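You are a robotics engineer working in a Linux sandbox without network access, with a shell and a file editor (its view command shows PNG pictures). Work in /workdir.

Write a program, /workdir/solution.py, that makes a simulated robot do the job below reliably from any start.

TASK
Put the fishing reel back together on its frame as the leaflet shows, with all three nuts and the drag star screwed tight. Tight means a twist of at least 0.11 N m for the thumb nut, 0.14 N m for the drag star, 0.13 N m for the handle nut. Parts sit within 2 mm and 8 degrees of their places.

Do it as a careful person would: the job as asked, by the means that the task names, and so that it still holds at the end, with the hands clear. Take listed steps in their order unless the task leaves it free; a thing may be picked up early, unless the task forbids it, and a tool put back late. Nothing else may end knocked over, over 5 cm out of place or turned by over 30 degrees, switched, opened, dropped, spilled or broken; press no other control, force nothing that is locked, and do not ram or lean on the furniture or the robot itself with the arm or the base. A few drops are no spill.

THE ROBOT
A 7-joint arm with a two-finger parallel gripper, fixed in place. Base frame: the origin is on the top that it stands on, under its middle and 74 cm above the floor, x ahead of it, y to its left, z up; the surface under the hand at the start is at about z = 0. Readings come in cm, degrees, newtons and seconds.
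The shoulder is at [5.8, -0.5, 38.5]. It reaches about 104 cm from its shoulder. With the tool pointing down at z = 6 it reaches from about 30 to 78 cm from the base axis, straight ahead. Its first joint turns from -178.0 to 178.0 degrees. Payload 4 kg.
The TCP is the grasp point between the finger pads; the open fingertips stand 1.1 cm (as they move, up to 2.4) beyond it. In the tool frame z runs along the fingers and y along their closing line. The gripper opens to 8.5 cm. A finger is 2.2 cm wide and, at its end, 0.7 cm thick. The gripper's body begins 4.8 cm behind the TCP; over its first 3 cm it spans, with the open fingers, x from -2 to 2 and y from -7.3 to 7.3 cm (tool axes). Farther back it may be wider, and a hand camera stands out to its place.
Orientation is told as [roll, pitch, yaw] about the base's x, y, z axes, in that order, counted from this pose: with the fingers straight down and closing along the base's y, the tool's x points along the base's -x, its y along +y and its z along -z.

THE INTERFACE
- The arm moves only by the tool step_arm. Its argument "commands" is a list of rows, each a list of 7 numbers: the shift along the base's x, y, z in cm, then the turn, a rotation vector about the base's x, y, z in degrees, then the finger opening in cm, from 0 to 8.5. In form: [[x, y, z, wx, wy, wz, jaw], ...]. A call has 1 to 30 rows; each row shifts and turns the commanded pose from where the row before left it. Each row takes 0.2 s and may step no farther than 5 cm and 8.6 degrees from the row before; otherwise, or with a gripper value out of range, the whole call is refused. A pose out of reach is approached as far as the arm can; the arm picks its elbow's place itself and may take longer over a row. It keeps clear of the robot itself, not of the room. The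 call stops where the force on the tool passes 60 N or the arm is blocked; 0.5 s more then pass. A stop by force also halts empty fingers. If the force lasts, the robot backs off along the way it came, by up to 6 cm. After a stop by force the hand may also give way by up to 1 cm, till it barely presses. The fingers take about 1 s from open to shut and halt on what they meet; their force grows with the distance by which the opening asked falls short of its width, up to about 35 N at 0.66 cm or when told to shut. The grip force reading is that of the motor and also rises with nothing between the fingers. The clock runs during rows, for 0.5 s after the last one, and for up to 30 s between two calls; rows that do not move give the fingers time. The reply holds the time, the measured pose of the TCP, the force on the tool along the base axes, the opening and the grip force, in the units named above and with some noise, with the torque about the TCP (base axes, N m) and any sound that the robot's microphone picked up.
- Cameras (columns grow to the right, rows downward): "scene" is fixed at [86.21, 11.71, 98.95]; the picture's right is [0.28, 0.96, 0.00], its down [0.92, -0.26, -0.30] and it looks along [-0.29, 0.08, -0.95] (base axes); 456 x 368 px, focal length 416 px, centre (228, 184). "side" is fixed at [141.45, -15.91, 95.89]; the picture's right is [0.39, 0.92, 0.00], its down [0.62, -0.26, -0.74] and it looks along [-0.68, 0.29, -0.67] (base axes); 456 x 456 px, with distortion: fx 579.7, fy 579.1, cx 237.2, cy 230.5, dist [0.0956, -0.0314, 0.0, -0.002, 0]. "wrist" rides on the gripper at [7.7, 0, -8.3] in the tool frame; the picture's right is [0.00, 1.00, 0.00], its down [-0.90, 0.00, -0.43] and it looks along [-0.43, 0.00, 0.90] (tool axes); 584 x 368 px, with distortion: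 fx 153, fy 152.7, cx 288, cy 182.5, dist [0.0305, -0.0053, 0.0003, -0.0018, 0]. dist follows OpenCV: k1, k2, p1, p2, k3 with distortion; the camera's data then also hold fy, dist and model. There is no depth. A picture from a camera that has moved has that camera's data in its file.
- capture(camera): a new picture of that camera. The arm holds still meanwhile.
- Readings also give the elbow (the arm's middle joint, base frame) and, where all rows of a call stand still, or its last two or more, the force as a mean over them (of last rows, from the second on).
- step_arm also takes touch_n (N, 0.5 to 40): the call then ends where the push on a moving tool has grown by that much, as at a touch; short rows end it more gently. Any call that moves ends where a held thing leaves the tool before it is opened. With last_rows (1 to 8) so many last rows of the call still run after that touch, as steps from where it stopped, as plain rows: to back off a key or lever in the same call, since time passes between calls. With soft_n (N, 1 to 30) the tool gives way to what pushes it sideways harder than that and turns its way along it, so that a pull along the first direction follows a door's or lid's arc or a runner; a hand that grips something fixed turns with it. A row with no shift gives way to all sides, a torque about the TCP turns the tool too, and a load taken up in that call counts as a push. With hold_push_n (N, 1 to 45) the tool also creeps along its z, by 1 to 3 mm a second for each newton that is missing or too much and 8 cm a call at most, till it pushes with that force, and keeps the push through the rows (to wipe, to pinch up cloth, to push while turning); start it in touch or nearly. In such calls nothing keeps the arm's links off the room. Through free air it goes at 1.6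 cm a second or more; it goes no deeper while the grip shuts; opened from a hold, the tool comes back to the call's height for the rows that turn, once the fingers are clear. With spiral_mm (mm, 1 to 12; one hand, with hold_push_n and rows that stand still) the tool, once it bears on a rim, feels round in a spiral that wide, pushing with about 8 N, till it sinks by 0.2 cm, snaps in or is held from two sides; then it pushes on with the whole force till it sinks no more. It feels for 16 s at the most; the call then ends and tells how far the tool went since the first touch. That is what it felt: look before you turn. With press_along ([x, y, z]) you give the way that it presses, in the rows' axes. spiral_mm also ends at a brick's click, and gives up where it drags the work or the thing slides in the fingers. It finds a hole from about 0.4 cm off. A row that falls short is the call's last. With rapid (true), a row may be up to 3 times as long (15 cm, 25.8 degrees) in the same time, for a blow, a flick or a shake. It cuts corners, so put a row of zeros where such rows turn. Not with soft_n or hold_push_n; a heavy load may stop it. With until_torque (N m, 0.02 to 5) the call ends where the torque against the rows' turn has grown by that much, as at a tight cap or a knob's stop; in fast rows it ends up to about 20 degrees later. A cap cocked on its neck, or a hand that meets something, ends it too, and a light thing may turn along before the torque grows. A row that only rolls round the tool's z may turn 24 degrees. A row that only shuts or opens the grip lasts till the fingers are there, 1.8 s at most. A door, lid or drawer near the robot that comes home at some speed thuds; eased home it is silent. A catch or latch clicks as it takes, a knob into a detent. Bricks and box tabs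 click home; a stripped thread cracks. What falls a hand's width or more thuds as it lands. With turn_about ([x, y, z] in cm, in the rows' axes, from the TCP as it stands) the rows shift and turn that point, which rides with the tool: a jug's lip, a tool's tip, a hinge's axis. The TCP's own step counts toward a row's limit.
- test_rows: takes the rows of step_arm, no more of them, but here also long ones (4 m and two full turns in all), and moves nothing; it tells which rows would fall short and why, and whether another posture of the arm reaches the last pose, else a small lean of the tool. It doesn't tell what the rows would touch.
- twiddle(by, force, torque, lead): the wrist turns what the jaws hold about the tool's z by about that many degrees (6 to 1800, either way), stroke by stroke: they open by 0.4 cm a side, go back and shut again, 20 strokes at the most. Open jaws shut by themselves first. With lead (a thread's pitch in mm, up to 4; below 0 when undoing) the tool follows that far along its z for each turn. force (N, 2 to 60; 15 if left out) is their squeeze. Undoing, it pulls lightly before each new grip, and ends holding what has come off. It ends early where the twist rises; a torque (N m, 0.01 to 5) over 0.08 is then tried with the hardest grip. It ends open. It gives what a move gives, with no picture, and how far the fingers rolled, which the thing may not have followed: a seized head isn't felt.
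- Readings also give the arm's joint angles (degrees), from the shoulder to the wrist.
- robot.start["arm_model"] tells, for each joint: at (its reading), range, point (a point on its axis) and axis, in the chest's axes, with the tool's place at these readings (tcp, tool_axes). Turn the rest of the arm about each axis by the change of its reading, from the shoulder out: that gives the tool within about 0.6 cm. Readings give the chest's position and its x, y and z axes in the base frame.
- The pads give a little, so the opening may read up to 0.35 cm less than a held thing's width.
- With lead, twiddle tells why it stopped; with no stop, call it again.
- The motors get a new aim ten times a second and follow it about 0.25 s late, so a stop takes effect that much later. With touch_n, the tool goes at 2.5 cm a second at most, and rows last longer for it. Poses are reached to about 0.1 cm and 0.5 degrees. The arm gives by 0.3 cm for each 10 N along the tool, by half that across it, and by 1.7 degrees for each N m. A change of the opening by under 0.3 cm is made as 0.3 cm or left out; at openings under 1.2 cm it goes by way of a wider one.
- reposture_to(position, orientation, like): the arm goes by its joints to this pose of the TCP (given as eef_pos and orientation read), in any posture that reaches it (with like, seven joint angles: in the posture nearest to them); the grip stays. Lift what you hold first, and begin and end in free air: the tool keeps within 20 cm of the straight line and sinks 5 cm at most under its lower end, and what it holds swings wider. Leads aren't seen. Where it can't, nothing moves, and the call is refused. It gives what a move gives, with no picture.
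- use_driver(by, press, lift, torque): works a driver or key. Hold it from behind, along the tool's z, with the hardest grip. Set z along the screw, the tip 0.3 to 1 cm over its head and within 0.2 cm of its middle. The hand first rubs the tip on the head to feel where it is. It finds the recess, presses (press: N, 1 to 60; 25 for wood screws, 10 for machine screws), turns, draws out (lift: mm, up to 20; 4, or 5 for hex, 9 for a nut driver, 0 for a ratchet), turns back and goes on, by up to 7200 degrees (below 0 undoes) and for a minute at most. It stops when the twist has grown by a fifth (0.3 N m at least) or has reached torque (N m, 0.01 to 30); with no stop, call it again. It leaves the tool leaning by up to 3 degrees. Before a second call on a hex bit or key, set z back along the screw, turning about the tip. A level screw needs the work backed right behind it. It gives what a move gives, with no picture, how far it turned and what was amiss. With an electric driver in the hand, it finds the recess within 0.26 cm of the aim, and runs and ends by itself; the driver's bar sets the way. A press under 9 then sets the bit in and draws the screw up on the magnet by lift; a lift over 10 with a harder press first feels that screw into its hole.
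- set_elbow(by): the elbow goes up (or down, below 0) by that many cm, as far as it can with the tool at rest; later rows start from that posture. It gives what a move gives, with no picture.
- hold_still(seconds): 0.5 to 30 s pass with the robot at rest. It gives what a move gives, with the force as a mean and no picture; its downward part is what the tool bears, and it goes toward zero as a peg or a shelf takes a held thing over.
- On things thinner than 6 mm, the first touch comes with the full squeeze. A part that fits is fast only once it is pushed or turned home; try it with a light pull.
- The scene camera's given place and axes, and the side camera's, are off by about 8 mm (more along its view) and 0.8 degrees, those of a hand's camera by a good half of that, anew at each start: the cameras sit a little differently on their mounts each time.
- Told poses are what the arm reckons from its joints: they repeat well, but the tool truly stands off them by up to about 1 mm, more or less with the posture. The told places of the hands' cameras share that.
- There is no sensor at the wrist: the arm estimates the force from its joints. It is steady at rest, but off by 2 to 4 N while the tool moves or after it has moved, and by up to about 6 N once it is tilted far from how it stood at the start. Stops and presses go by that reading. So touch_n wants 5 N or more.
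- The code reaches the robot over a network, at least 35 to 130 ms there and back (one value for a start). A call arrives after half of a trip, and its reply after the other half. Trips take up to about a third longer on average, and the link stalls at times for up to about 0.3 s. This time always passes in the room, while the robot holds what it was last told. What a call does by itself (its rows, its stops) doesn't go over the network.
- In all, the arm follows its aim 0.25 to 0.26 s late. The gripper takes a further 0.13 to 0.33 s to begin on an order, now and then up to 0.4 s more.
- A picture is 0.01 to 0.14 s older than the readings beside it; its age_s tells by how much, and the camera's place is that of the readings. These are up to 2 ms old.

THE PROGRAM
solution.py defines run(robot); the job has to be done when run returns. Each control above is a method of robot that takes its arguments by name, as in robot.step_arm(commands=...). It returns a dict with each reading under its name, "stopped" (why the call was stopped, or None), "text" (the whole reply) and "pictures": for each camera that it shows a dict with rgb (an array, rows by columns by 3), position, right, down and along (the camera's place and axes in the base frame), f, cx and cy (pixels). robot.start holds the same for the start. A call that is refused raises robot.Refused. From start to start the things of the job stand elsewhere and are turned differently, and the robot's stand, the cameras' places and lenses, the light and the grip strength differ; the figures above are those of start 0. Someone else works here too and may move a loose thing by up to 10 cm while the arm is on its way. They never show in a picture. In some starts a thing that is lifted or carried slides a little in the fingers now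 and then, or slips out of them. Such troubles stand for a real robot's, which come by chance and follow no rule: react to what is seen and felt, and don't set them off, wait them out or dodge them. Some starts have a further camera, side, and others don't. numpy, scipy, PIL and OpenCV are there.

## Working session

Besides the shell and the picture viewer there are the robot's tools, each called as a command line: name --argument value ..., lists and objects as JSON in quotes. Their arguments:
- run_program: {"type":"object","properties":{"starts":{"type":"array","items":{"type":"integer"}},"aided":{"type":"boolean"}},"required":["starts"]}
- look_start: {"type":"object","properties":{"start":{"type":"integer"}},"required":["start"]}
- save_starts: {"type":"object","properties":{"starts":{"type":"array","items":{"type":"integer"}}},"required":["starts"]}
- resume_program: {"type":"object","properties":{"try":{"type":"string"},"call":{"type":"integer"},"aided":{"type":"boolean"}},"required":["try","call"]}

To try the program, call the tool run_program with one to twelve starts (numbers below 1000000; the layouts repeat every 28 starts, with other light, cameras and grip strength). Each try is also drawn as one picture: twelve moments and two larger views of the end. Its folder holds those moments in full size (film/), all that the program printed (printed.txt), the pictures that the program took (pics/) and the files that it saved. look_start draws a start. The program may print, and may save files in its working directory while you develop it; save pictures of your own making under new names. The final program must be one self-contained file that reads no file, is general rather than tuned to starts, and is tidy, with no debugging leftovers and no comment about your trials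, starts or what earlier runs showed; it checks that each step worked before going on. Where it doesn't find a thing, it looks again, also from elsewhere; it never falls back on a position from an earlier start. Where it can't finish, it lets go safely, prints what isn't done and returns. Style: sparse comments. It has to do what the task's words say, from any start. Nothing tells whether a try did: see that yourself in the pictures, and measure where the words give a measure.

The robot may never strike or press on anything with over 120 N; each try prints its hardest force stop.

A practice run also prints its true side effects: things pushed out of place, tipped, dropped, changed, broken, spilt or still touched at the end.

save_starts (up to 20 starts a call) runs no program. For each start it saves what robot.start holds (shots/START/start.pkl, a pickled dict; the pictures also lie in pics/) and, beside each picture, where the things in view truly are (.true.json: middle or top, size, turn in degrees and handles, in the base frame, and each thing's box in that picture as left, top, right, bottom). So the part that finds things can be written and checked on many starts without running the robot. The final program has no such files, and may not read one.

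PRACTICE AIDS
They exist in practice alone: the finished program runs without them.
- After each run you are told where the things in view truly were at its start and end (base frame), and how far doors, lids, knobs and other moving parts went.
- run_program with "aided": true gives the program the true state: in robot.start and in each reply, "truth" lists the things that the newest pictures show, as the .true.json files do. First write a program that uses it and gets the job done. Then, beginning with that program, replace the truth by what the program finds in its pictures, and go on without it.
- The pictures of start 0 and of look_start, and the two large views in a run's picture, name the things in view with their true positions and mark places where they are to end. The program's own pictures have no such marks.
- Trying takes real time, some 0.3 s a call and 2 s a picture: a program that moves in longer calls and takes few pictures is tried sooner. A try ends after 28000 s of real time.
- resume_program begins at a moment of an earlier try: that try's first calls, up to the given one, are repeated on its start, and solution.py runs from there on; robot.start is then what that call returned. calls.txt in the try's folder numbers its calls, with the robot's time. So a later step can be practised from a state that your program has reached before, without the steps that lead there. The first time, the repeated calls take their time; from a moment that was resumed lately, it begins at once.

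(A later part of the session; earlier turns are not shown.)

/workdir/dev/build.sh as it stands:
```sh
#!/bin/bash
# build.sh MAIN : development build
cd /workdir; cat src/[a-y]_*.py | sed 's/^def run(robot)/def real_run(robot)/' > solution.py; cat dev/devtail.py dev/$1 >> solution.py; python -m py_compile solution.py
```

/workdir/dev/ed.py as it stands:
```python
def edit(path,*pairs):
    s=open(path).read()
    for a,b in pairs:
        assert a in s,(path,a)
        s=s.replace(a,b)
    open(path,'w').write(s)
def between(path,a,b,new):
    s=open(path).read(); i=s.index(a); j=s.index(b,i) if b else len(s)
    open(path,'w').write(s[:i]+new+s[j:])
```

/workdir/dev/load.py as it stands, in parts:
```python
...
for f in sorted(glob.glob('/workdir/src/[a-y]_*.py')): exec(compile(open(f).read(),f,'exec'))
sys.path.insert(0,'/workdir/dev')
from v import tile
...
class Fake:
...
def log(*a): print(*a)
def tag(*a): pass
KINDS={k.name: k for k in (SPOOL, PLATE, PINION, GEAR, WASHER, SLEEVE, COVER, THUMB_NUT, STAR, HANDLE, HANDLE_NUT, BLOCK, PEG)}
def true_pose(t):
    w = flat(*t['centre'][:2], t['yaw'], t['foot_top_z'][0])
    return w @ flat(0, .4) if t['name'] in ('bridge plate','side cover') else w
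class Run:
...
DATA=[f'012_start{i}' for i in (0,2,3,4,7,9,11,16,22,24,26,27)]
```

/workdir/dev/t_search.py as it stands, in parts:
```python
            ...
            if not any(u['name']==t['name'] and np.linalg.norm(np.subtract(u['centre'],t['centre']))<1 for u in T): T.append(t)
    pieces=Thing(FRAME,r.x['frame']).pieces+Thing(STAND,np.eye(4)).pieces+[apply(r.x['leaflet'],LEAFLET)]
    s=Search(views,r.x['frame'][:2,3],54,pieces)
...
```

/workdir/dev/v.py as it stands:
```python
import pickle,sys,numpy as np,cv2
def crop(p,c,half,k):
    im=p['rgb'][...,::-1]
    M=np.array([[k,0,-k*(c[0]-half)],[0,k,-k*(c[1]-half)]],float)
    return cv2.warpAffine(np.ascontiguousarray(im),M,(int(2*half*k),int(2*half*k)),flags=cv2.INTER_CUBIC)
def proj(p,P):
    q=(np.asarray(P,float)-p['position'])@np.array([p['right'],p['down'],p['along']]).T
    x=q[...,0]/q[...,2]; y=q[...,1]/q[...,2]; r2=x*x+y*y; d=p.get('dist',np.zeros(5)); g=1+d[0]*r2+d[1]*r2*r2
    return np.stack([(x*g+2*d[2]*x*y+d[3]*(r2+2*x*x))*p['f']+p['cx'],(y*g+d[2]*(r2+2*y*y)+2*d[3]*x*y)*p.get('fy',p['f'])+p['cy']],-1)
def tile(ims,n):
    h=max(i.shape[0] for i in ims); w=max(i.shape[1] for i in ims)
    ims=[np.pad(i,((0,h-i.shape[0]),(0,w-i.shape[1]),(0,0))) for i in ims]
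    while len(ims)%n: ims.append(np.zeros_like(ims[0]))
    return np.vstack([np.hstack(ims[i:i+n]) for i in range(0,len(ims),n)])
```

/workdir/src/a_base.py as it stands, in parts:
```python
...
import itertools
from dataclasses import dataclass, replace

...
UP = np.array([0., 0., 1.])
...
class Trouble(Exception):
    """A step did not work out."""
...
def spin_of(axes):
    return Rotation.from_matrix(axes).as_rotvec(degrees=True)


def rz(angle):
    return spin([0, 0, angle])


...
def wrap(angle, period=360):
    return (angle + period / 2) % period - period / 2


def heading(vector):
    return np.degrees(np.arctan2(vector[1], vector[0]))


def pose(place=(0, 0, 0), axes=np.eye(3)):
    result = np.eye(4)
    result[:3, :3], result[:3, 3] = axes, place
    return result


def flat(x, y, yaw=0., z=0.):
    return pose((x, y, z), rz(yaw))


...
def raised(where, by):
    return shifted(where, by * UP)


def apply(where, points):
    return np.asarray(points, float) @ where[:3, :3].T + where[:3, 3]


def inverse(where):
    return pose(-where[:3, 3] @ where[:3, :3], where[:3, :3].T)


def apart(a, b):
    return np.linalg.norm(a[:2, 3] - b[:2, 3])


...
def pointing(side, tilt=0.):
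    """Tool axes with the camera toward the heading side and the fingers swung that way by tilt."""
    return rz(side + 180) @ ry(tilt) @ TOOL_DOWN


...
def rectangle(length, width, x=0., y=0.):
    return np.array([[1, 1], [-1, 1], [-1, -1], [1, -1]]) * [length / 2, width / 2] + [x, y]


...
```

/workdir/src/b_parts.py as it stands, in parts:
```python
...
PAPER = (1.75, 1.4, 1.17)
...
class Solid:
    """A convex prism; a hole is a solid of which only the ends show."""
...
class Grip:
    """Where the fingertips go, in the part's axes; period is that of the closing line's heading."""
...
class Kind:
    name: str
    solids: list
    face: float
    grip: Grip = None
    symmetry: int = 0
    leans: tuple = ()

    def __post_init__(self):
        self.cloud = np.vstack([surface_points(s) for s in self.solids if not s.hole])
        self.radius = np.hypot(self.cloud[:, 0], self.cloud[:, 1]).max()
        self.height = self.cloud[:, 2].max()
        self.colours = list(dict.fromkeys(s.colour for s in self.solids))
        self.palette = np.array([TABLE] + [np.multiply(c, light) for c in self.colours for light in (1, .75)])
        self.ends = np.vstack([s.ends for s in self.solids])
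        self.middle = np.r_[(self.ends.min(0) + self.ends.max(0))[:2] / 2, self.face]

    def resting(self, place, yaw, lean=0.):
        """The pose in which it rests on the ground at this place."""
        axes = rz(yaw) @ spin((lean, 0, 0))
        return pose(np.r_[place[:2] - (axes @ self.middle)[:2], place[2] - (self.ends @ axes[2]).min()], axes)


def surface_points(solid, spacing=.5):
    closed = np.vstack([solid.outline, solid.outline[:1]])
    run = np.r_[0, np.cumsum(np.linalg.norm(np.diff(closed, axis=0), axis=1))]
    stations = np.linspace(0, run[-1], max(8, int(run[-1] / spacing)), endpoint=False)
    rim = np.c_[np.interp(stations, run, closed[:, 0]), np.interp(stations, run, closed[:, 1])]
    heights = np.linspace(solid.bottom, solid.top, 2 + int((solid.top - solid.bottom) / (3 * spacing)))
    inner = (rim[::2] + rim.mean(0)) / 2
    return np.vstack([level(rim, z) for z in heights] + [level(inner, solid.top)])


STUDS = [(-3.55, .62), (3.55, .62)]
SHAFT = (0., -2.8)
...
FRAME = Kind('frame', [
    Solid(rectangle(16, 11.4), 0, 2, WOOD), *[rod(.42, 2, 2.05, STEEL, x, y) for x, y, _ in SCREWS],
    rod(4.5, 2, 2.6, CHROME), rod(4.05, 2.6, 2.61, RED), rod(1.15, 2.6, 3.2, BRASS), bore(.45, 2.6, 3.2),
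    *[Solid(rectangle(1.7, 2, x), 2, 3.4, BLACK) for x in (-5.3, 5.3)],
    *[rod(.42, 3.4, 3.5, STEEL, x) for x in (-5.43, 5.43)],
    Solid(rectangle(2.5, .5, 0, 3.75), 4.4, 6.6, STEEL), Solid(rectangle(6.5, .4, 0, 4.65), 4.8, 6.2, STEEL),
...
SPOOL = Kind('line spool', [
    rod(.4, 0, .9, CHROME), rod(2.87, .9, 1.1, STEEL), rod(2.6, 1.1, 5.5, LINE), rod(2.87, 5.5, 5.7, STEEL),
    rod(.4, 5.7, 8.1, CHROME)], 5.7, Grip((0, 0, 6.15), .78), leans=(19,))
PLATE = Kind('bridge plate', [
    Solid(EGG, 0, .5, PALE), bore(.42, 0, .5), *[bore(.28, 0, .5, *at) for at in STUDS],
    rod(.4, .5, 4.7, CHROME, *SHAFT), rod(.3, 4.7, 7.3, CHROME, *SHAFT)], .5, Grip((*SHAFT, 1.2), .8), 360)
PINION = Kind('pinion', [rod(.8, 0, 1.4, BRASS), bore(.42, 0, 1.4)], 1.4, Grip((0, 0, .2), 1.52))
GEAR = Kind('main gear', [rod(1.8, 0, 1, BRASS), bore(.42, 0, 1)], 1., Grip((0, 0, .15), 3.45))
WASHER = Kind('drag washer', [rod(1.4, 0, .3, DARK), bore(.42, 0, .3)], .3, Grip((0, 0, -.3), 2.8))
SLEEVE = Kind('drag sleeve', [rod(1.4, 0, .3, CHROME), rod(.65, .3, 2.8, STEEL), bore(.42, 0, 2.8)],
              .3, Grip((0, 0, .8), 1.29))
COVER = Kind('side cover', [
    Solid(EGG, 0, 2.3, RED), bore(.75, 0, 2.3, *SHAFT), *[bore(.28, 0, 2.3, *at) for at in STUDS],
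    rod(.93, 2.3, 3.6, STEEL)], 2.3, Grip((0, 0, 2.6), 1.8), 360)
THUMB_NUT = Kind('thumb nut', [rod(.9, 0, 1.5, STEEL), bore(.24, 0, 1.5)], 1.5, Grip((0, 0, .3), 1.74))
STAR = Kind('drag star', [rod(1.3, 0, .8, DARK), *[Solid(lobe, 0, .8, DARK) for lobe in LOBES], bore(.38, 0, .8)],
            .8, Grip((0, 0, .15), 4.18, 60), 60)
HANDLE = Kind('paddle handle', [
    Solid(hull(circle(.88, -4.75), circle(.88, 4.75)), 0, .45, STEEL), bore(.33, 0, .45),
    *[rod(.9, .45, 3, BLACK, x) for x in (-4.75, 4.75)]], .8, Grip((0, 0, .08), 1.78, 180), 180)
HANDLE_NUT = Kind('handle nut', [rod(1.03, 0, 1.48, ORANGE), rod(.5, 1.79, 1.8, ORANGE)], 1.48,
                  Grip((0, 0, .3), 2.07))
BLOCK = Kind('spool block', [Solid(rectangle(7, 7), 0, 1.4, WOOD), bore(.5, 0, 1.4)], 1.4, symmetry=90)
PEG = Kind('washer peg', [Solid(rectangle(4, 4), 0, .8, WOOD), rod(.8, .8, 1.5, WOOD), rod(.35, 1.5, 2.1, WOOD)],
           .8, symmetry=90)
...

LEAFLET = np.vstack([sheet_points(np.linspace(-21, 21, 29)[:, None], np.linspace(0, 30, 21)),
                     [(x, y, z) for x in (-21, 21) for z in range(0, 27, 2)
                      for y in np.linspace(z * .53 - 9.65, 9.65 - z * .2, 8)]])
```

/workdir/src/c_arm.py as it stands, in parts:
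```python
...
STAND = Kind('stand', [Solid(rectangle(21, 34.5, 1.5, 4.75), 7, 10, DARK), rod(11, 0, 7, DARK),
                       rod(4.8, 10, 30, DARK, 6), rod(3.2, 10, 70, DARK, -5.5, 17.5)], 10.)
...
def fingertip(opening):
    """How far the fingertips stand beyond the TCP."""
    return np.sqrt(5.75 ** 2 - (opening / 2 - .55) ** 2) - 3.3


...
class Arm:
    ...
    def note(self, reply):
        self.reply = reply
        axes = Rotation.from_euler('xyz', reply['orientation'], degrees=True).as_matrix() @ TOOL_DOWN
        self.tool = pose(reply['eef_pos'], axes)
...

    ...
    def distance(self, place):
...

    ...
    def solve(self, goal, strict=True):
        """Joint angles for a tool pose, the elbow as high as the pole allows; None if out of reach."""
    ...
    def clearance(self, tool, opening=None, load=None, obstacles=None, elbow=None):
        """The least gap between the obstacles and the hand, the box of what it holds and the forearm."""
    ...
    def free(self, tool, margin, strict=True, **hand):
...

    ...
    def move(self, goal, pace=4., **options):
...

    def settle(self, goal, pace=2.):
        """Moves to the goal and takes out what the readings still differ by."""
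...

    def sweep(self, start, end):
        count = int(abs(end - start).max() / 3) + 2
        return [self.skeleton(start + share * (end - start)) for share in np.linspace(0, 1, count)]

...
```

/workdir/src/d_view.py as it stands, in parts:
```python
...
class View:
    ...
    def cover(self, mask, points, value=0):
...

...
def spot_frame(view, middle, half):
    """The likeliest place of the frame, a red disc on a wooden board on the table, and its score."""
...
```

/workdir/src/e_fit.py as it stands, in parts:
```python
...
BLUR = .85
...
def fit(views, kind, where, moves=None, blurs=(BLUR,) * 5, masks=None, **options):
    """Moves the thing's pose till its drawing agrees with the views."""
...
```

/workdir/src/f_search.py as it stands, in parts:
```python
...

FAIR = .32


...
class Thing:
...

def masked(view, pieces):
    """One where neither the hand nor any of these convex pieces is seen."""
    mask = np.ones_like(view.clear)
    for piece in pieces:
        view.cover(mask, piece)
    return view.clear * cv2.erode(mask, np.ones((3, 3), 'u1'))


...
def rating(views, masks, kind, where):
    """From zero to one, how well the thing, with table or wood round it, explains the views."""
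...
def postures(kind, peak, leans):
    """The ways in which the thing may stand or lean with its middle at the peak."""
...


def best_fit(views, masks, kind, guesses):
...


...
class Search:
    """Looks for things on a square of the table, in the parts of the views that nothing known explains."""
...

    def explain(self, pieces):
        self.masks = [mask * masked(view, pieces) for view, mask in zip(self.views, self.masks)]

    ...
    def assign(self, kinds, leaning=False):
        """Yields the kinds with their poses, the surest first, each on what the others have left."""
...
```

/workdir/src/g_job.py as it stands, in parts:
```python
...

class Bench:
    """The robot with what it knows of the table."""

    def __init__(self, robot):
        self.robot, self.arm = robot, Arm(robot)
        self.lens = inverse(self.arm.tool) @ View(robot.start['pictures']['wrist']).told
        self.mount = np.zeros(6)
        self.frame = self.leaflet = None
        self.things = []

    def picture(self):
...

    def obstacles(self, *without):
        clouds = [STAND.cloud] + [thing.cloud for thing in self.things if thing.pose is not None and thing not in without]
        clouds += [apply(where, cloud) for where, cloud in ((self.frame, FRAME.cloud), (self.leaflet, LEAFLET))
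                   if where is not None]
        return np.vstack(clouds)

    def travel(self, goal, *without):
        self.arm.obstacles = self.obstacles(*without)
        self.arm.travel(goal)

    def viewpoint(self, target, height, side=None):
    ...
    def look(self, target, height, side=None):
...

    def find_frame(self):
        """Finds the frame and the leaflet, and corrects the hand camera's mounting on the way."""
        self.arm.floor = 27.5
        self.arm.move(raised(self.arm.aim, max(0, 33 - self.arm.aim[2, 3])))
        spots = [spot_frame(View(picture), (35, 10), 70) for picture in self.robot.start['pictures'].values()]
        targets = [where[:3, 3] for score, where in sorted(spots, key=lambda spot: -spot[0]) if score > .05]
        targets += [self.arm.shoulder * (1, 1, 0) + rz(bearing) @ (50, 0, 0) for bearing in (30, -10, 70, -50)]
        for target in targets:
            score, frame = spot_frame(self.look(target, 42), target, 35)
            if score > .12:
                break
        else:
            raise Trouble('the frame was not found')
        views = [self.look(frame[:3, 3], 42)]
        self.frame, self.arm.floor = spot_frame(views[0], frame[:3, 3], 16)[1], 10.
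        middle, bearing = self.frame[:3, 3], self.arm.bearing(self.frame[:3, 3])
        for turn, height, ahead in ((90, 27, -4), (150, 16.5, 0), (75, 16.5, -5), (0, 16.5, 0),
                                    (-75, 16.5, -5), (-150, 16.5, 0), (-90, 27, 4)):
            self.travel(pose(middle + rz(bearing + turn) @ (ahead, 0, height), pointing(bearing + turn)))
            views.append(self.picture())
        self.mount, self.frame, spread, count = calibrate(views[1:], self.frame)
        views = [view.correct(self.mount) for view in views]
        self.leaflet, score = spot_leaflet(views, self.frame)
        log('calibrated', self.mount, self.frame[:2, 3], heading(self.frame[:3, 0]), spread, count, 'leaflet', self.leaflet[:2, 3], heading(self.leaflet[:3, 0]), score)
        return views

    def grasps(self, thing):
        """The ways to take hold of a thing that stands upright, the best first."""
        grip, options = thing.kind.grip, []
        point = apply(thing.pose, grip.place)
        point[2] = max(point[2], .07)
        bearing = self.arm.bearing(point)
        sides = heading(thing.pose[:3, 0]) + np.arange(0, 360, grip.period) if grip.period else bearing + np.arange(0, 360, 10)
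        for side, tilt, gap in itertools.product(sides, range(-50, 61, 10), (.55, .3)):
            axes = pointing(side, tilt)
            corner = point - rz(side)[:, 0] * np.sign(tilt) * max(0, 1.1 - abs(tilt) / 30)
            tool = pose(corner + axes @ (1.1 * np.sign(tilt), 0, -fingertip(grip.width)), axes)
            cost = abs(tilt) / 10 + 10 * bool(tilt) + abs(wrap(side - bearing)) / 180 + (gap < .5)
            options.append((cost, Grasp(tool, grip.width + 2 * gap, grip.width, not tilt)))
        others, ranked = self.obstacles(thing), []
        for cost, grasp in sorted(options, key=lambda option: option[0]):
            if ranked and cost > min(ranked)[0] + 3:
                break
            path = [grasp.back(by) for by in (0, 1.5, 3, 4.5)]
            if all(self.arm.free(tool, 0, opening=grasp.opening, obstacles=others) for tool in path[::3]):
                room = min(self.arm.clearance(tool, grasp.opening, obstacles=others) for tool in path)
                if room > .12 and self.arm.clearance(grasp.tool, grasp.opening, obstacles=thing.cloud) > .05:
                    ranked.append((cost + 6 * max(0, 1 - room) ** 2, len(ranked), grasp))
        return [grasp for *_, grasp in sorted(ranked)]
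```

```bash
cd /workdir; python - <<'E'
import sys; sys.path.insert(0,'dev')
from ed import *
s=open('src/g_job.py').read()
a=s.index("class Bench:"); b=s.index("    def grasps(")
bench=s[a:b]
bench=bench.replace("        self.things = []\n","        self.things = [Thing(kind) for kind in [seat.kind for seat in SEATS] + [BLOCK, PEG]]\n        self.spots = []\n")
bench=bench.replace('''    def obstacles(self, *without):
        clouds = [STAND.cloud] + [thing.cloud for thing in self.things if thing.pose is not None and thing not in without]
        clouds += [apply(where, cloud) for where, cloud in ((self.frame, FRAME.cloud), (self.leaflet, LEAFLET))
                   if where is not None]
        return np.vstack(clouds)

    def travel(self, goal, *without):
        self.arm.obstacles = self.obstacles(*without)
        self.arm.travel(goal)
''','''    def known(self, *without):
        things = [Thing(STAND, np.eye(4)), Thing(FRAME, self.frame), Thing(LEAFLET, self.leaflet), *self.things]
        return [thing for thing in things if thing.pose is not None and thing not in without]

    def obstacles(self, *without):
        return np.vstack([thing.cloud for thing in self.known(*without)])

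    def pieces(self, *without):
        return [piece for thing in self.known(*without) for piece in thing.pieces]

    def travel(self, goal):
        self.arm.obstacles = self.obstacles()
        self.arm.travel(goal)
''')
head='''
# ---------------------------------------------------------------- the bench

OUTLOOKS = (-30, 9), (-30, -15), (0, -18), (30, -15), (30, 9), (0, 12)
SAFE_HEIGHT = 9.


'''
bench=bench.replace("self.arm.floor = spot_frame(views[0], frame[:3, 3], 16)[1], 10.","self.arm.floor = spot_frame(views[0], frame[:3, 3], 16)[1], SAFE_HEIGHT")
bench+='''    def missing(self):
        return [thing for thing in self.things if thing.pose is None and thing.kind.grip]

    def identify(self, views, middle, half):
        """Gives a pose to each thing that has none and shows in the views."""
        search = Search(views, middle, half, self.pieces())
        for leaning in (False, True):
            wanted = [thing for thing in self.things if thing.pose is None]
            for kind, where, score in search.assign([thing.kind for thing in wanted], leaning):
                next(thing for thing in wanted if thing.kind is kind and thing.pose is None).pose = where
                log('found', kind.name, where[:3, 3], heading(where[:3, 0]), where[2, 2], score)
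            if not self.missing():
                break
        return search

    def survey(self, views):
        """Looks over the whole table, and again from other places while a part is missing."""
        self.arm.floor = SAFE_HEIGHT
        outlooks = [apply(self.frame, (x, y, 0)) for x, y in OUTLOOKS]
        nearer = [self.arm.shoulder * (1, 1, 0) + rz(bearing) @ (reach, 0, 0)
                  for reach, way in ((28, 1), (72, -1)) for bearing in range(-60, 101, 40)[::way]]
        for targets in (outlooks, nearer):
            for target in targets:
                with suppress(Trouble):
                    views.append(self.look(target, 30))
            search = self.identify(views, self.frame[:2, 3], 60)
            self.spots = self.spots or search.open_spots()
            if not self.missing():
                break
        self.arm.floor = 0.

    def seek(self, thing, around):
        """Looks for a thing that is not where it was."""
        log('SEEK', thing.kind.name, around)
        for other in self.things:
            if other is thing or (other.kind in (PEG, BLOCK) and other.pose is not None
                                  and np.linalg.norm(other.pose[:2, 3] - around[:2]) < 1):
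                other.pose = None
        self.arm.floor, target = SAFE_HEIGHT, around * (1, 1, 0)
        views = [self.look(target, 27, self.arm.bearing(target) + turn) for turn in (70, -70)]
        self.identify(views, target, 24)
        self.arm.floor = 0.
        if thing.pose is None:
            self.survey(views)

    def confirm(self, thing, views, leans=()):
        """Refines the thing's pose from close views, and tells whether it is there."""
        under = [other for other in self.things if other.kind in (PEG, BLOCK)]
        masks = [masked(view, self.pieces(thing, *under), thing) for view in views]
        peak = pose(np.r_[apply(thing.pose, thing.kind.middle)[:2], 0])
        guesses = [thing.pose] + postures(thing.kind, peak, leans)[1:] * bool(leans)
        score, where = best_fit(views, masks, thing.kind, guesses)
        score = min(score, rating(views[:1], masks, thing.kind, where))
        log('confirm', thing.kind.name, where[:3, 3], 'moved', apart(where, thing.pose), 'up', where[2, 2], 'score', score)
        if score > POOR:
            thing.pose = where
        return score > POOR

'''
open('src/g_bench.py','w').write(head+bench.rstrip()+'\n')
import os; os.remove('src/g_job.py')
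edit('src/a_base.py',("from dataclasses","from contextlib import suppress\nfrom dataclasses"))
edit('src/f_search.py',("FAIR = .32\n","FAIR, POOR = .32, .25\n"),
('''def masked(view, pieces):
    """One where neither the hand nor any of these convex pieces is seen."""
    mask = np.ones_like(view.clear)
    for piece in pieces:
        view.cover(mask, piece)
''','''def masked(view, pieces, thing=None):
    """One where neither the hand nor any of these convex pieces is seen, except those behind the thing."""
    mask = np.ones_like(view.clear)
    for piece in pieces:
        view.cover(mask, piece)
    if thing is not None:
        front = np.zeros_like(mask)
        for piece in thing.pieces:
            view.cover(front, piece, 1)
        reach = np.linalg.norm(thing.pose[:2, 3] - view.place[:2])
        for piece in pieces:
            if np.linalg.norm(piece[:, :2] - view.place[:2], axis=1).min() < reach:
                view.cover(front, piece)
        mask = np.maximum(mask, front)
'''),
('''    def explain(self, pieces):''','''    def open_spots(self):
        """Places with much bare table round them."""
        room = cv2.distanceTransform((cv2.blur(self.bare, (3, 3)) > .4).astype('u1'), cv2.DIST_L2, 5) * self.STEP
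        return list(self.places[::10, ::10][room[::10, ::10] > 7])

    def explain(self, pieces):'''))
between('src/b_parts.py',"LEAFLET = np.vstack(",None,'''LEAFLET = Kind('leaflet', [Solid(rectangle(42, 19.3 - .73 * z, 0, .165 * z), z, z + 1.5, PAPER)
                           for z in np.arange(0, 26, 1.5)], 26.5)


@dataclass
class Seat:
    """A part's place in the frame's axes, the heights of its foot where it first meets a rod and where it
    comes to rest unturned, and for a nut the twist to ask for in N m and the pitch in mm."""
    kind: Kind
    place: tuple
    entry: float
    rest: float = None
    torque: float = 0.
    lead: float = 0.

    def __post_init__(self):
        self.rest = self.rest or self.place[2]


SEATS = [
    Seat(SPOOL, (0, 0, 2.5), 13), Seat(PLATE, (0, 0, 8.4), 13), Seat(PINION, (0, 0, 8.9), 13),
    Seat(GEAR, (*SHAFT, 8.9), 15.7), Seat(WASHER, (*SHAFT, 9.9), 15.7), Seat(SLEEVE, (*SHAFT, 10.2), 15.7),
    Seat(COVER, (0, 0, 8.9), 15.7), *[Seat(THUMB_NUT, (*stud, 11.3), 13, 11.8, .18, .8) for stud in STUDS],
    Seat(STAR, (*SHAFT, 13), 15.7, 13.4, .22, 1.25), Seat(HANDLE, (*SHAFT, 13.9), 15.7),
    Seat(HANDLE_NUT, (*SHAFT, 14.4), 15.7, 15, .2, 1)]
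''')
E
cat > src/h_job.py <<'E'

# ---------------------------------------------------------------- the job

TOUCH = 8.
STEEPEST = 30       # a part taken with the tool leaning more than this is set down and taken anew
HOVER = 1.2


@dataclass
class Grasp:
    """The tool's pose in the part's axes."""
    hold: np.ndarray
    opening: float
    direct: bool = True


def back(tool, by):
    return tool @ pose((0, 0, -by))


def bounds(points):
    return np.array([points.min(0), points.max(0)])


class Job(Bench):
    def __init__(self, robot):
        super().__init__(robot)
        self.carried = self.held = None

    def grasps(self, thing):
        """The ways to take hold of a thing, the best first."""
        kind, grip, options = thing.kind, thing.kind.grip, []
        bearing = self.arm.bearing(thing.pose[:3, 3])
        sides, tilts = np.arange(0, 360, grip.period or 15), (0, -8, 8, -16, 16, -24, 24, -30, 30, -40, 40, -50, 50, 60)
        for side, tilt, shift, gap in itertools.product(sides, tilts, (0, -.35, .35, -.7, .7), (.55, .3)):
            axes = pointing(side, tilt)
            corner = grip.place + rz(side)[:, 0] * (shift - np.sign(tilt) * max(0, 1.1 - abs(tilt) / 30))
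            corner[2] = max(corner[2], .07 - thing.pose[2, 3])
            hold = pose(corner + axes @ (1.1 * np.sign(tilt), 0, -fingertip(grip.width)), axes)
            turn = wrap(heading(thing.pose[:3, :3] @ axes[:, 0]) - bearing)
            cost = abs(tilt) / 10 + bool(tilt) + 3 * abs(shift) + abs(turn) / 180 + (gap < .5) + 5 * (abs(tilt) > STEEPEST)
            if abs(shift) < .5 or grip.width > 1 and not (grip.period == 60):
                options.append((cost, Grasp(hold, grip.width + 2 * gap, abs(tilt) <= STEEPEST)))
        others, ranked = self.obstacles(thing), []
        nearby = others[np.linalg.norm(others - thing.pose[:3, 3], axis=1) < 40]
        for cost, grasp in sorted(options, key=lambda option: option[0]):
            if len(ranked) > 11 and cost > sorted(ranked)[11][0] or ranked and cost > min(ranked)[0] + 3:
                break
            path = [back(thing.pose @ grasp.hold, by) for by in (0, 1.5, 3, 4.5)]
            if all(self.arm.free(tool, .12, opening=grasp.opening, obstacles=nearby) for tool in path[::3]):
                room = min(self.arm.clearance(tool, grasp.opening, obstacles=nearby) for tool in path)
                if room > .12 and self.arm.clearance(path[0], grasp.opening, obstacles=thing.cloud) > .05:
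                    ranked.append((cost + 6 * max(0, 1 - room) ** 2, len(ranked), grasp))
        return [grasp for *_, grasp in sorted(ranked)]

    def placing(self, kind, hold, place, lift):
        """The best pose of the part at this place for the hand that brings it down from that much higher."""
        yaws = range(0, 360, kind.symmetry if kind.symmetry > 90 and lift > 1.5 else 15)
        others, opening, options = self.obstacles(self.carried), kind.grip.width + .8, []
        for yaw in yaws:
            goal = place @ flat(0, 0, yaw)
            path = [raised(goal, by) @ hold for by in np.linspace(.3, lift, 4)]
            joints = [self.arm.solve(tool) for tool in path[::3]]
            if all(self.arm.free(tool, .05, opening=opening, obstacles=others) for tool in path):
                room = min(self.arm.clearance(tool, opening, obstacles=others) for tool in path)
                options.append((6 * max(0, 1 - room) ** 2 + abs(joints[0][6] + 90 * 0) / 400 + (abs(joints[0][6]) > 165), yaw, goal))
        return min(options)[2] if options else None

    def seating(self, seat, hold):
        return self.placing(seat.kind, hold, self.frame @ pose(seat.place), seat.entry + HOVER - seat.place[2])

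    def locate(self, thing):
        """Looks at the thing from close by, and for it if it has gone; returns the view."""
        for _ in range(3):
            if thing.pose is not None:
                view = self.look(thing.pose[:3, 3] * (1, 1, 0), 18 + thing.kind.face)
                tag('look', thing.kind.name, thing.pose)
                if self.confirm(thing, [view], thing.kind.leans):
                    for other in self.things:
                        if other is not thing and other.kind.grip and not other.fitted and other.pose is not None \
                                and apart(other.pose, thing.pose) < other.kind.radius + 6:
                            self.confirm(other, [view])
                    return view
                self.seek(thing, thing.pose[:3, 3])
            else:
                self.survey([])
        raise Trouble(f'the {thing.kind.name} was not found')

    def take(self, thing, seat):
        """Picks the thing up, and tells whether it can go to its seat as it is held."""
        above = self.locate(thing)
        grasps = self.grasps(thing)
        if not grasps:
            raise Trouble(f'there is no way to take hold of the {thing.kind.name}')
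        grasp = next((g for g in grasps if g.direct and self.seating(seat, g.hold) is not None), None)
        direct, grasp = grasp is not None, grasp or grasps[0]
        log('grasp', thing.kind.name, 'direct', direct, 'tilt', np.degrees(np.arccos(-grasp.hold[2, 2])), 'opening', grasp.opening, 'of', len(grasps), 'r', self.arm.distance(thing.pose[:3, 3]))
        self.arm.grip(grasp.opening)
        self.travel(back(thing.pose @ grasp.hold, 4.5))
        expected = thing.pose
        view = self.picture()
        tag('pre', thing.kind.name, thing.pose)
        if not self.confirm(thing, [view, above]) or apart(thing.pose, expected) > .3:
            raise Trouble(f'the {thing.kind.name} has moved')
        tool = thing.pose @ grasp.hold
        self.arm.settle(back(tool, 4))
        if not self.arm.move(tool, 1., touch_n=TOUCH) and np.linalg.norm(self.arm.tool[:3, 3] - tool[:3, 3]) > .25:
            self.arm.move(back(self.arm.aim, 4))
            raise Trouble(f'the fingers met something at the {thing.kind.name}')
        if abs(self.arm.grip(0) - thing.kind.grip.width) > .4:
            self.release(grasp.opening)
            raise Trouble(f'the grip missed the {thing.kind.name}')
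        self.carried, self.held = thing, inverse(self.arm.tool) @ thing.pose
        self.feel('grip')
        thing.pose = None
        self.arm.load = bounds(apply(self.held, thing.kind.cloud))
        self.carry(lambda: self.arm.move(raised(self.arm.aim, 1.2), .6))
        return direct

    def feel(self, name):
        """Corrects the pose of the thing in the hand from a picture."""
        view, kind = self.picture(), self.carried.kind
        start = self.arm.tool @ self.held
        tag(name, kind.name, start)
        where = fit([view], kind, start, blurs=(1.5, 1.2, 1) + (BLUR,) * 4)
        log('feel', name, kind.name, (where[:3, 3] - start[:3, 3]) @ self.arm.tool[:3, :3], wrap(heading(where[:3, 0]) - heading(start[:3, 0])), 'score', rating([view], [view.clear], kind, where), 'foot', start[:3, 3])
        if name != 'in':
            self.held = inverse(self.arm.tool) @ where

    def carry(self, motion):
        """Makes a motion and checks that the thing is still in the hand."""
        try:
            motion()
        finally:
            if self.arm.width < self.carried.kind.grip.width - .45:
                thing, self.carried, self.arm.load = self.carried, None, None
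                log('DROPPED', thing.kind.name)
                self.lost = self.arm.tool[:3, 3]
                self.seek(thing, self.arm.tool[:3, 3])
                raise Trouble(f'the {thing.kind.name} slipped out')

    def release(self, opening):
        self.arm.grip(opening)
        self.carried = self.arm.load = None
        self.arm.move(raised(self.arm.aim, 1.), 1.)

    def foot(self):
        return (self.arm.tool @ self.held)[2, 3]

    def lower(self, z):
        self.carry(lambda: self.arm.move(raised(self.arm.aim, z - self.foot()), .4, touch_n=TOUCH))

    def set_down(self):
        """Stands the thing on a free spot of the table that the hand reaches well."""
        thing, here, others = self.carried, self.arm.tool[:3, 3], self.obstacles()
        spots = sorted(self.spots, key=lambda spot: np.linalg.norm(spot - here) + 3 * max(0, abs(self.arm.distance(spot) - 48) - 8))
        for spot in spots:
            if np.linalg.norm((others - spot)[:, :2], axis=1).min() > thing.kind.radius + 4 and -50 < self.arm.bearing(spot) < 70:
                goal = self.placing(thing.kind, inverse(self.held), pose(spot), 1.5)
                if goal is not None:
                    break
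        else:
            raise Trouble('there is no free spot on the table')
        log('STAGE', thing.kind.name, spot)
        self.carry(lambda: self.travel(raised(goal, 2.5) @ inverse(self.held)))
        self.lower(-.3)
        thing.pose = goal
        self.release(thing.kind.grip.width + 1.1)

    def insert(self, seat):
        """Brings the thing in the hand down to where it rests on its seat, and lets go of it."""
        thing = self.carried
        goal = self.seating(seat, inverse(self.held))
        if goal is None:
            raise Trouble(f'the hand cannot bring the {seat.kind.name} to its seat')
        hover = raised(goal, seat.entry + HOVER - seat.place[2])
        self.carry(lambda: self.travel(hover @ inverse(self.held)))
        for _ in range(3):
            self.feel('hover')
            self.carry(lambda: self.arm.settle(hover @ inverse(self.held)))
            self.lower(seat.rest - .4)
            log('foot', seat.kind.name, self.foot() - seat.rest)
            for _ in range(2):
                if self.foot() > seat.rest + .45:
                    self.arm.feel_round()
                    log('SPIRAL', seat.kind.name, self.foot() - seat.rest)
                    self.lower(seat.rest - .4)
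                    log('foot', seat.kind.name, self.foot() - seat.rest)
            self.feel('in')
            if self.foot() < seat.rest + .45:
                break
            self.carry(lambda: self.arm.move(raised(self.arm.aim, hover[2, 3] - self.foot()), 1.))
        else:
            raise Trouble(f'the {seat.kind.name} did not go on')
        thing.pose, thing.fitted = raised(goal, seat.rest - seat.place[2]), True
        self.release(seat.kind.grip.width + .8)
        self.arm.move(raised(self.arm.aim, 3))
        self.picture()
        tag('after', seat.kind.name, thing.pose)

    def tighten(self, thing, seat):
        grip = seat.kind.grip
        holds = [pose(grip.place + fingertip(grip.width) * UP, pointing(side)) for side in range(0, 360, int(grip.period) or 30)]
        tools = [thing.pose @ hold for hold in holds]
        tools = [tool for tool in tools if (joints := self.arm.solve(tool)) is not None and abs(joints[6]) < 160]
        tool = min(tools, key=lambda tool: np.linalg.norm(spin_of(tool[:3, :3] @ self.arm.tool[:3, :3].T)))
        self.arm.grip(grip.width + 1)
        self.arm.move(raised(tool, 4), 2.)
        self.arm.settle(raised(tool, 2.5))
        self.arm.move(tool, 1., touch_n=TOUCH)
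        self.arm.settle(tool)
        for _ in range(6):
            reply = self.arm.note(self.robot.twiddle(by=720, torque=seat.torque, lead=seat.lead))
            self.arm.aim, self.arm.jaw = self.arm.tool, self.arm.width
            log('twiddled', seat.kind.name, self.arm.tool[2, 3] - tool[2, 3], apart(self.arm.tool, tool), reply['stopped'], reply['wrist_torque'])
            if reply['stopped']:
                break
        thing.pose = raised(thing.pose, seat.place[2] - seat.rest)
        self.arm.move(raised(self.arm.aim, 4), 1.)
        self.picture()
        tag('tight', seat.kind.name, thing.pose)

    def complete(self, seat):
        thing = next(thing for thing in self.things if thing.kind is seat.kind and not thing.fitted)
        for _ in range(8):
            try:
                if self.carried:
                    self.set_down()
                if self.take(thing, seat):
                    self.insert(seat)
                    break
            except Trouble as trouble:
                log('TROUBLE', trouble)
                last = trouble
        else:
            raise last
        if seat.torque:
            self.tighten(thing, seat)


def run(robot):
    job = Job(robot)
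    job.survey(job.find_frame())
    for seat in SEATS:
        job.complete(seat)
E
python - <<'E'
import sys; sys.path.insert(0,'/workdir/dev')
from ed import *
edit('/workdir/src/c_arm.py',('''    def sweep(self''','''    def feel_round(self):
        """Presses down and feels round for a hole."""
        self.note(self.robot.step_arm(commands=[[0, 0, 0, 0, 0, 0, self.jaw]] * 3, hold_push_n=10, spiral_mm=4,
                                      press_along=[0, 0, -1]))
        self.aim = self.tool

    def sweep(self'''))
edit('/workdir/dev/t_search.py',("[apply(r.x['leaflet'],LEAFLET)]","Thing(LEAFLET,r.x['leaflet']).pieces"))
E
cat > dev/m_main.py <<'E'

EXTRA = {}
def dev_main(robot):
    job = Job(robot); EXTRA.update(lens=job.lens)
    views = job.find_frame(); EXTRA.update(mount=job.mount, frame=job.frame, leaflet=job.leaflet)
    job.survey(views)
    for seat in SEATS:
        job.complete(seat); log('DONE', seat.kind.name)
    job.arm.move(raised(job.arm.aim, 8))
    print('all done')
E
python - <<'E'
exec(open('/workdir/dev/load.py').read())
print(len(LEAFLET.cloud),len(FRAME.cloud),len(STAND.cloud))
import collections
L=pickle.load(open('/workdir/dev/layouts.pkl','rb'))
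for d in DATA:
    r=Run(d); i=int(d[9:]); j=Job(Fake(i)); j.frame,j.leaflet=r.x['frame'],r.x['leaflet']
    T=[]
    for x in r.rec[9:15]:
        for t in x['truth']:
            if not any(u['name']==t['name'] and np.linalg.norm(np.subtract(u['centre'],t['centre']))<1 for u in T): T.append(t)
    for t in T:
        if t['name'] in KINDS: next(h for h in j.things if h.kind is KINDS[t['name']] and h.pose is None).pose=true_pose(t)
    out=[]
    for seat,th in zip(SEATS,j.things):
        t0=time.time(); G=j.grasps(th); t1=time.time(); g=next((g for g in G if g.direct and j.seating(seat,g.hold) is not None),None); t2=time.time()
        h=g or (G[0] if G else None)
        out.append(f"{seat.kind.name.split()[-1]}:"+('NONE' if not G else f"{np.degrees(np.arccos(-h.hold[2,2])):.0f}{'' if g else 'S'}")+(f'({t1-t0:.0f}+{t2-t1:.0f}s)' if t2-t0>3 else ''))
        th.pose=j.frame@pose(seat.place); th.fitted=True
    print(i,' '.join(out),flush=True)
E
```

```text
13077 1334 4980
0 spool:0 plate:0 pinion:16 gear:0 washer:0 sleeve:0 cover:0 nut:24 nut:8(5+1s) star:8 handle:40S nut:0
2 spool:0 plate:0 pinion:0 gear:0 washer:8 sleeve:8 cover:0 nut:0 nut:8(8+1s) star:30 handle:24 nut:0
3 spool:0 plate:16 pinion:0 gear:16 washer:30 sleeve:0 cover:0 nut:0 nut:0 star:0 handle:0 nut:8(6+1s)
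4 spool:0 plate:0 pinion:0 gear:0 washer:0 sleeve:0 cover:0 nut:0 nut:0 star:0 handle:0 nut:16(4+1s)
7 spool:0 plate:0 pinion:0 gear:0 washer:8 sleeve:0 cover:16 nut:8(8+1s) nut:0 star:0 handle:8 nut:0
9 spool:0 plate:0 pinion:8(9+0s) gear:0 washer:0 sleeve:0 cover:0 nut:16 nut:0 star:8 handle:24 nut:0
11 spool:0 plate:0 pinion:8 gear:0 washer:0 sleeve:0 cover:0 nut:24(7+1s) nut:8(5+1s) star:60S handle:50S nut:0(2+1s)
16 spool:0 plate:0 pinion:0 gear:0 washer:0 sleeve:0 cover:0 nut:0 nut:24 star:0 handle:24 nut:24
22 spool:0 plate:0 pinion:0 gear:0 washer:0 sleeve:0 cover:0 nut:16 nut:24 star:0 handle:0 nut:16(12+1s)
24 spool:0 plate:16 pinion:8(8+0s) gear:0 washer:0 sleeve:0 cover:0 nut:30 nut:0 star:30 handle:16 nut:0
26 spool:0 plate:0 pinion:0 gear:0 washer:0 sleeve:0 cover:0 nut:0 nut:0 star:0 handle:NONE nut:0
27 spool:0 plate:40S pinion:0 gear:0 washer:24 sleeve:0 cover:0 nut:0 nut:0 star:0 handle:0 nut:0
```

```bash
cd /workdir; python - <<'E'
import sys,re; sys.path.insert(0,'/workdir/dev')
from ed import *
edit('src/b_parts.py',
("    leans: tuple = ()\n","    leans: tuple = ()\n    spare_grips: tuple = ()\n"),
("Grip((0, 0, .15), 4.18, 60), 60)","Grip((0, 0, .15), 4.18, 60), 60, spare_grips=(Grip((0, 0, .15), 4.5),))"),
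("Grip((0, 0, .08), 1.78, 180), 180)","Grip((0, 0, .08), 1.78, 180), 180,\n    spare_grips=(Grip((-4.75, 0, 1), 1.8), Grip((4.75, 0, 1), 1.8)))"),
("def surface_points(solid, spacing=.5):","def surface_points(solid):"),
("    stations = np.linspace(0, run[-1], max(8, int(run[-1] / spacing)), endpoint=False)","    spacing = .5 if run[-1] < 60 else 1.2\n    stations = np.linspace(0, run[-1], max(8, int(run[-1] / spacing)), endpoint=False)"))
edit('src/h_job.py',
("""    hold: np.ndarray
    opening: float
    direct: bool = True
""","""    hold: np.ndarray
    width: float
    opening: float
    direct: bool
"""),
("if abs(self.arm.grip(0) - thing.kind.grip.width) > .4:","if abs(self.arm.grip(0) - grasp.width) > .45:"),
("if self.arm.width < self.carried.kind.grip.width - .45:","if self.arm.width < .35:"),
("self.release(thing.kind.grip.width + 1.1)","self.release(self.arm.width + 1.1)"),
("options.append((6 * max(0, 1 - room) ** 2 + abs(joints[0][6] + 90 * 0) / 400 + (abs(joints[0][6]) > 165), yaw, goal))",
 "roll = self.arm.solve(path[0])[6]\n                options.append((crowding(room) + abs(roll - self.arm.joints[6]) / 900 + (abs(roll) > 165), yaw, goal))"),
("            joints = [self.arm.solve(tool) for tool in path[::3]]\n",""),
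("cost + 6 * max(0, 1 - room) ** 2,","cost + crowding(room),"),
("def bounds(points):","def crowding(room):\n    return 6 * max(0, 1 - room) ** 2\n\n\ndef bounds(points):"))
between('src/h_job.py',"        kind, grip, options = thing.kind","        others, ranked =",'''        kind, options, bearing = thing.kind, [], self.arm.bearing(thing.pose[:3, 3])
        for grip in (kind.grip, *kind.spare_grips):
            shifts = (0, -.35, .35) + (-.7, .7) * (1 < grip.width < 4)
            for side, tilt, shift, gap in itertools.product(np.arange(0, 360, grip.period or 15), TILTS, shifts, (.55, .3)):
                axes = pointing(side, tilt)
                corner = grip.place + rz(side)[:, 0] * (shift - np.sign(tilt) * max(0, 1.1 - abs(tilt) / 30))
                corner[2] = max(corner[2], .07 - thing.pose[2, 3])
                hold = pose(corner + axes @ (1.1 * np.sign(tilt), 0, -fingertip(grip.width)), axes)
                turn = wrap(heading(thing.pose[:3, :3] @ axes[:, 0]) - bearing)
                direct = grip is kind.grip and abs(tilt) <= STEEPEST
                cost = abs(tilt) / 10 + bool(tilt) + 3 * abs(shift) + abs(turn) / 180 + (gap < .5)
                options.append((cost + 5 * (not direct) + 4 * (grip is not kind.grip),
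                                Grasp(hold, grip.width, grip.width + 2 * gap, direct)))
''')
edit('src/h_job.py',("HOVER = 1.2\n","TILTS = 0, -8, 8, -16, 16, -24, 24, -30, 30, -40, 40, -50, 50, -60, 60\nHOVER = 1.2\n"))
E
cat > dev/t_plan.py <<'E'
exec(open('/workdir/dev/load.py').read())
for d in sys.argv[1:] or DATA:
    r=Run(d); i=int(d[9:]); j=Job(Fake(i)); j.frame,j.leaflet=r.x['frame'],r.x['leaflet']
    T=[]
    for x in r.rec[9:15]:
        for t in x['truth']:
            if not any(u['name']==t['name'] and np.linalg.norm(np.subtract(u['centre'],t['centre']))<1 for u in T): T.append(t)
    for t in T:
        if t['name'] in KINDS: next(h for h in j.things if h.kind is KINDS[t['name']] and h.pose is None).pose=true_pose(t)
    out=[]
    for seat,th in zip(SEATS,j.things):
        t0=time.time(); G=j.grasps(th); t1=time.time(); g=next((g for g in G if g.direct and j.seating(seat,g.hold) is not None),None); t2=time.time()
        h=g or (G[0] if G else None)
        out.append(f"{seat.kind.name.split()[-1]}:"+('NONE' if not G else f"{np.degrees(np.arccos(-h.hold[2,2])):.0f}{'' if g else 'S'}")+(f'({t1-t0:.0f}+{t2-t1:.0f}s)' if t2-t0>3 else ''))
        th.pose=j.frame@pose(seat.place); th.fitted=True
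    print(i,' '.join(out),flush=True)
E
python dev/t_plan.py 012_start{11,26}; dev/build.sh m_main.py
```

```text
11 spool:0 plate:0 pinion:8 gear:0 washer:0 sleeve:0 cover:0 nut:24(7+0s) nut:8(4+1s) star:60S handle:50S nut:0
26 spool:0 plate:0 pinion:0 gear:0 washer:0 sleeve:0 cover:0 nut:0 nut:0 star:0 handle:30S nut:0
```

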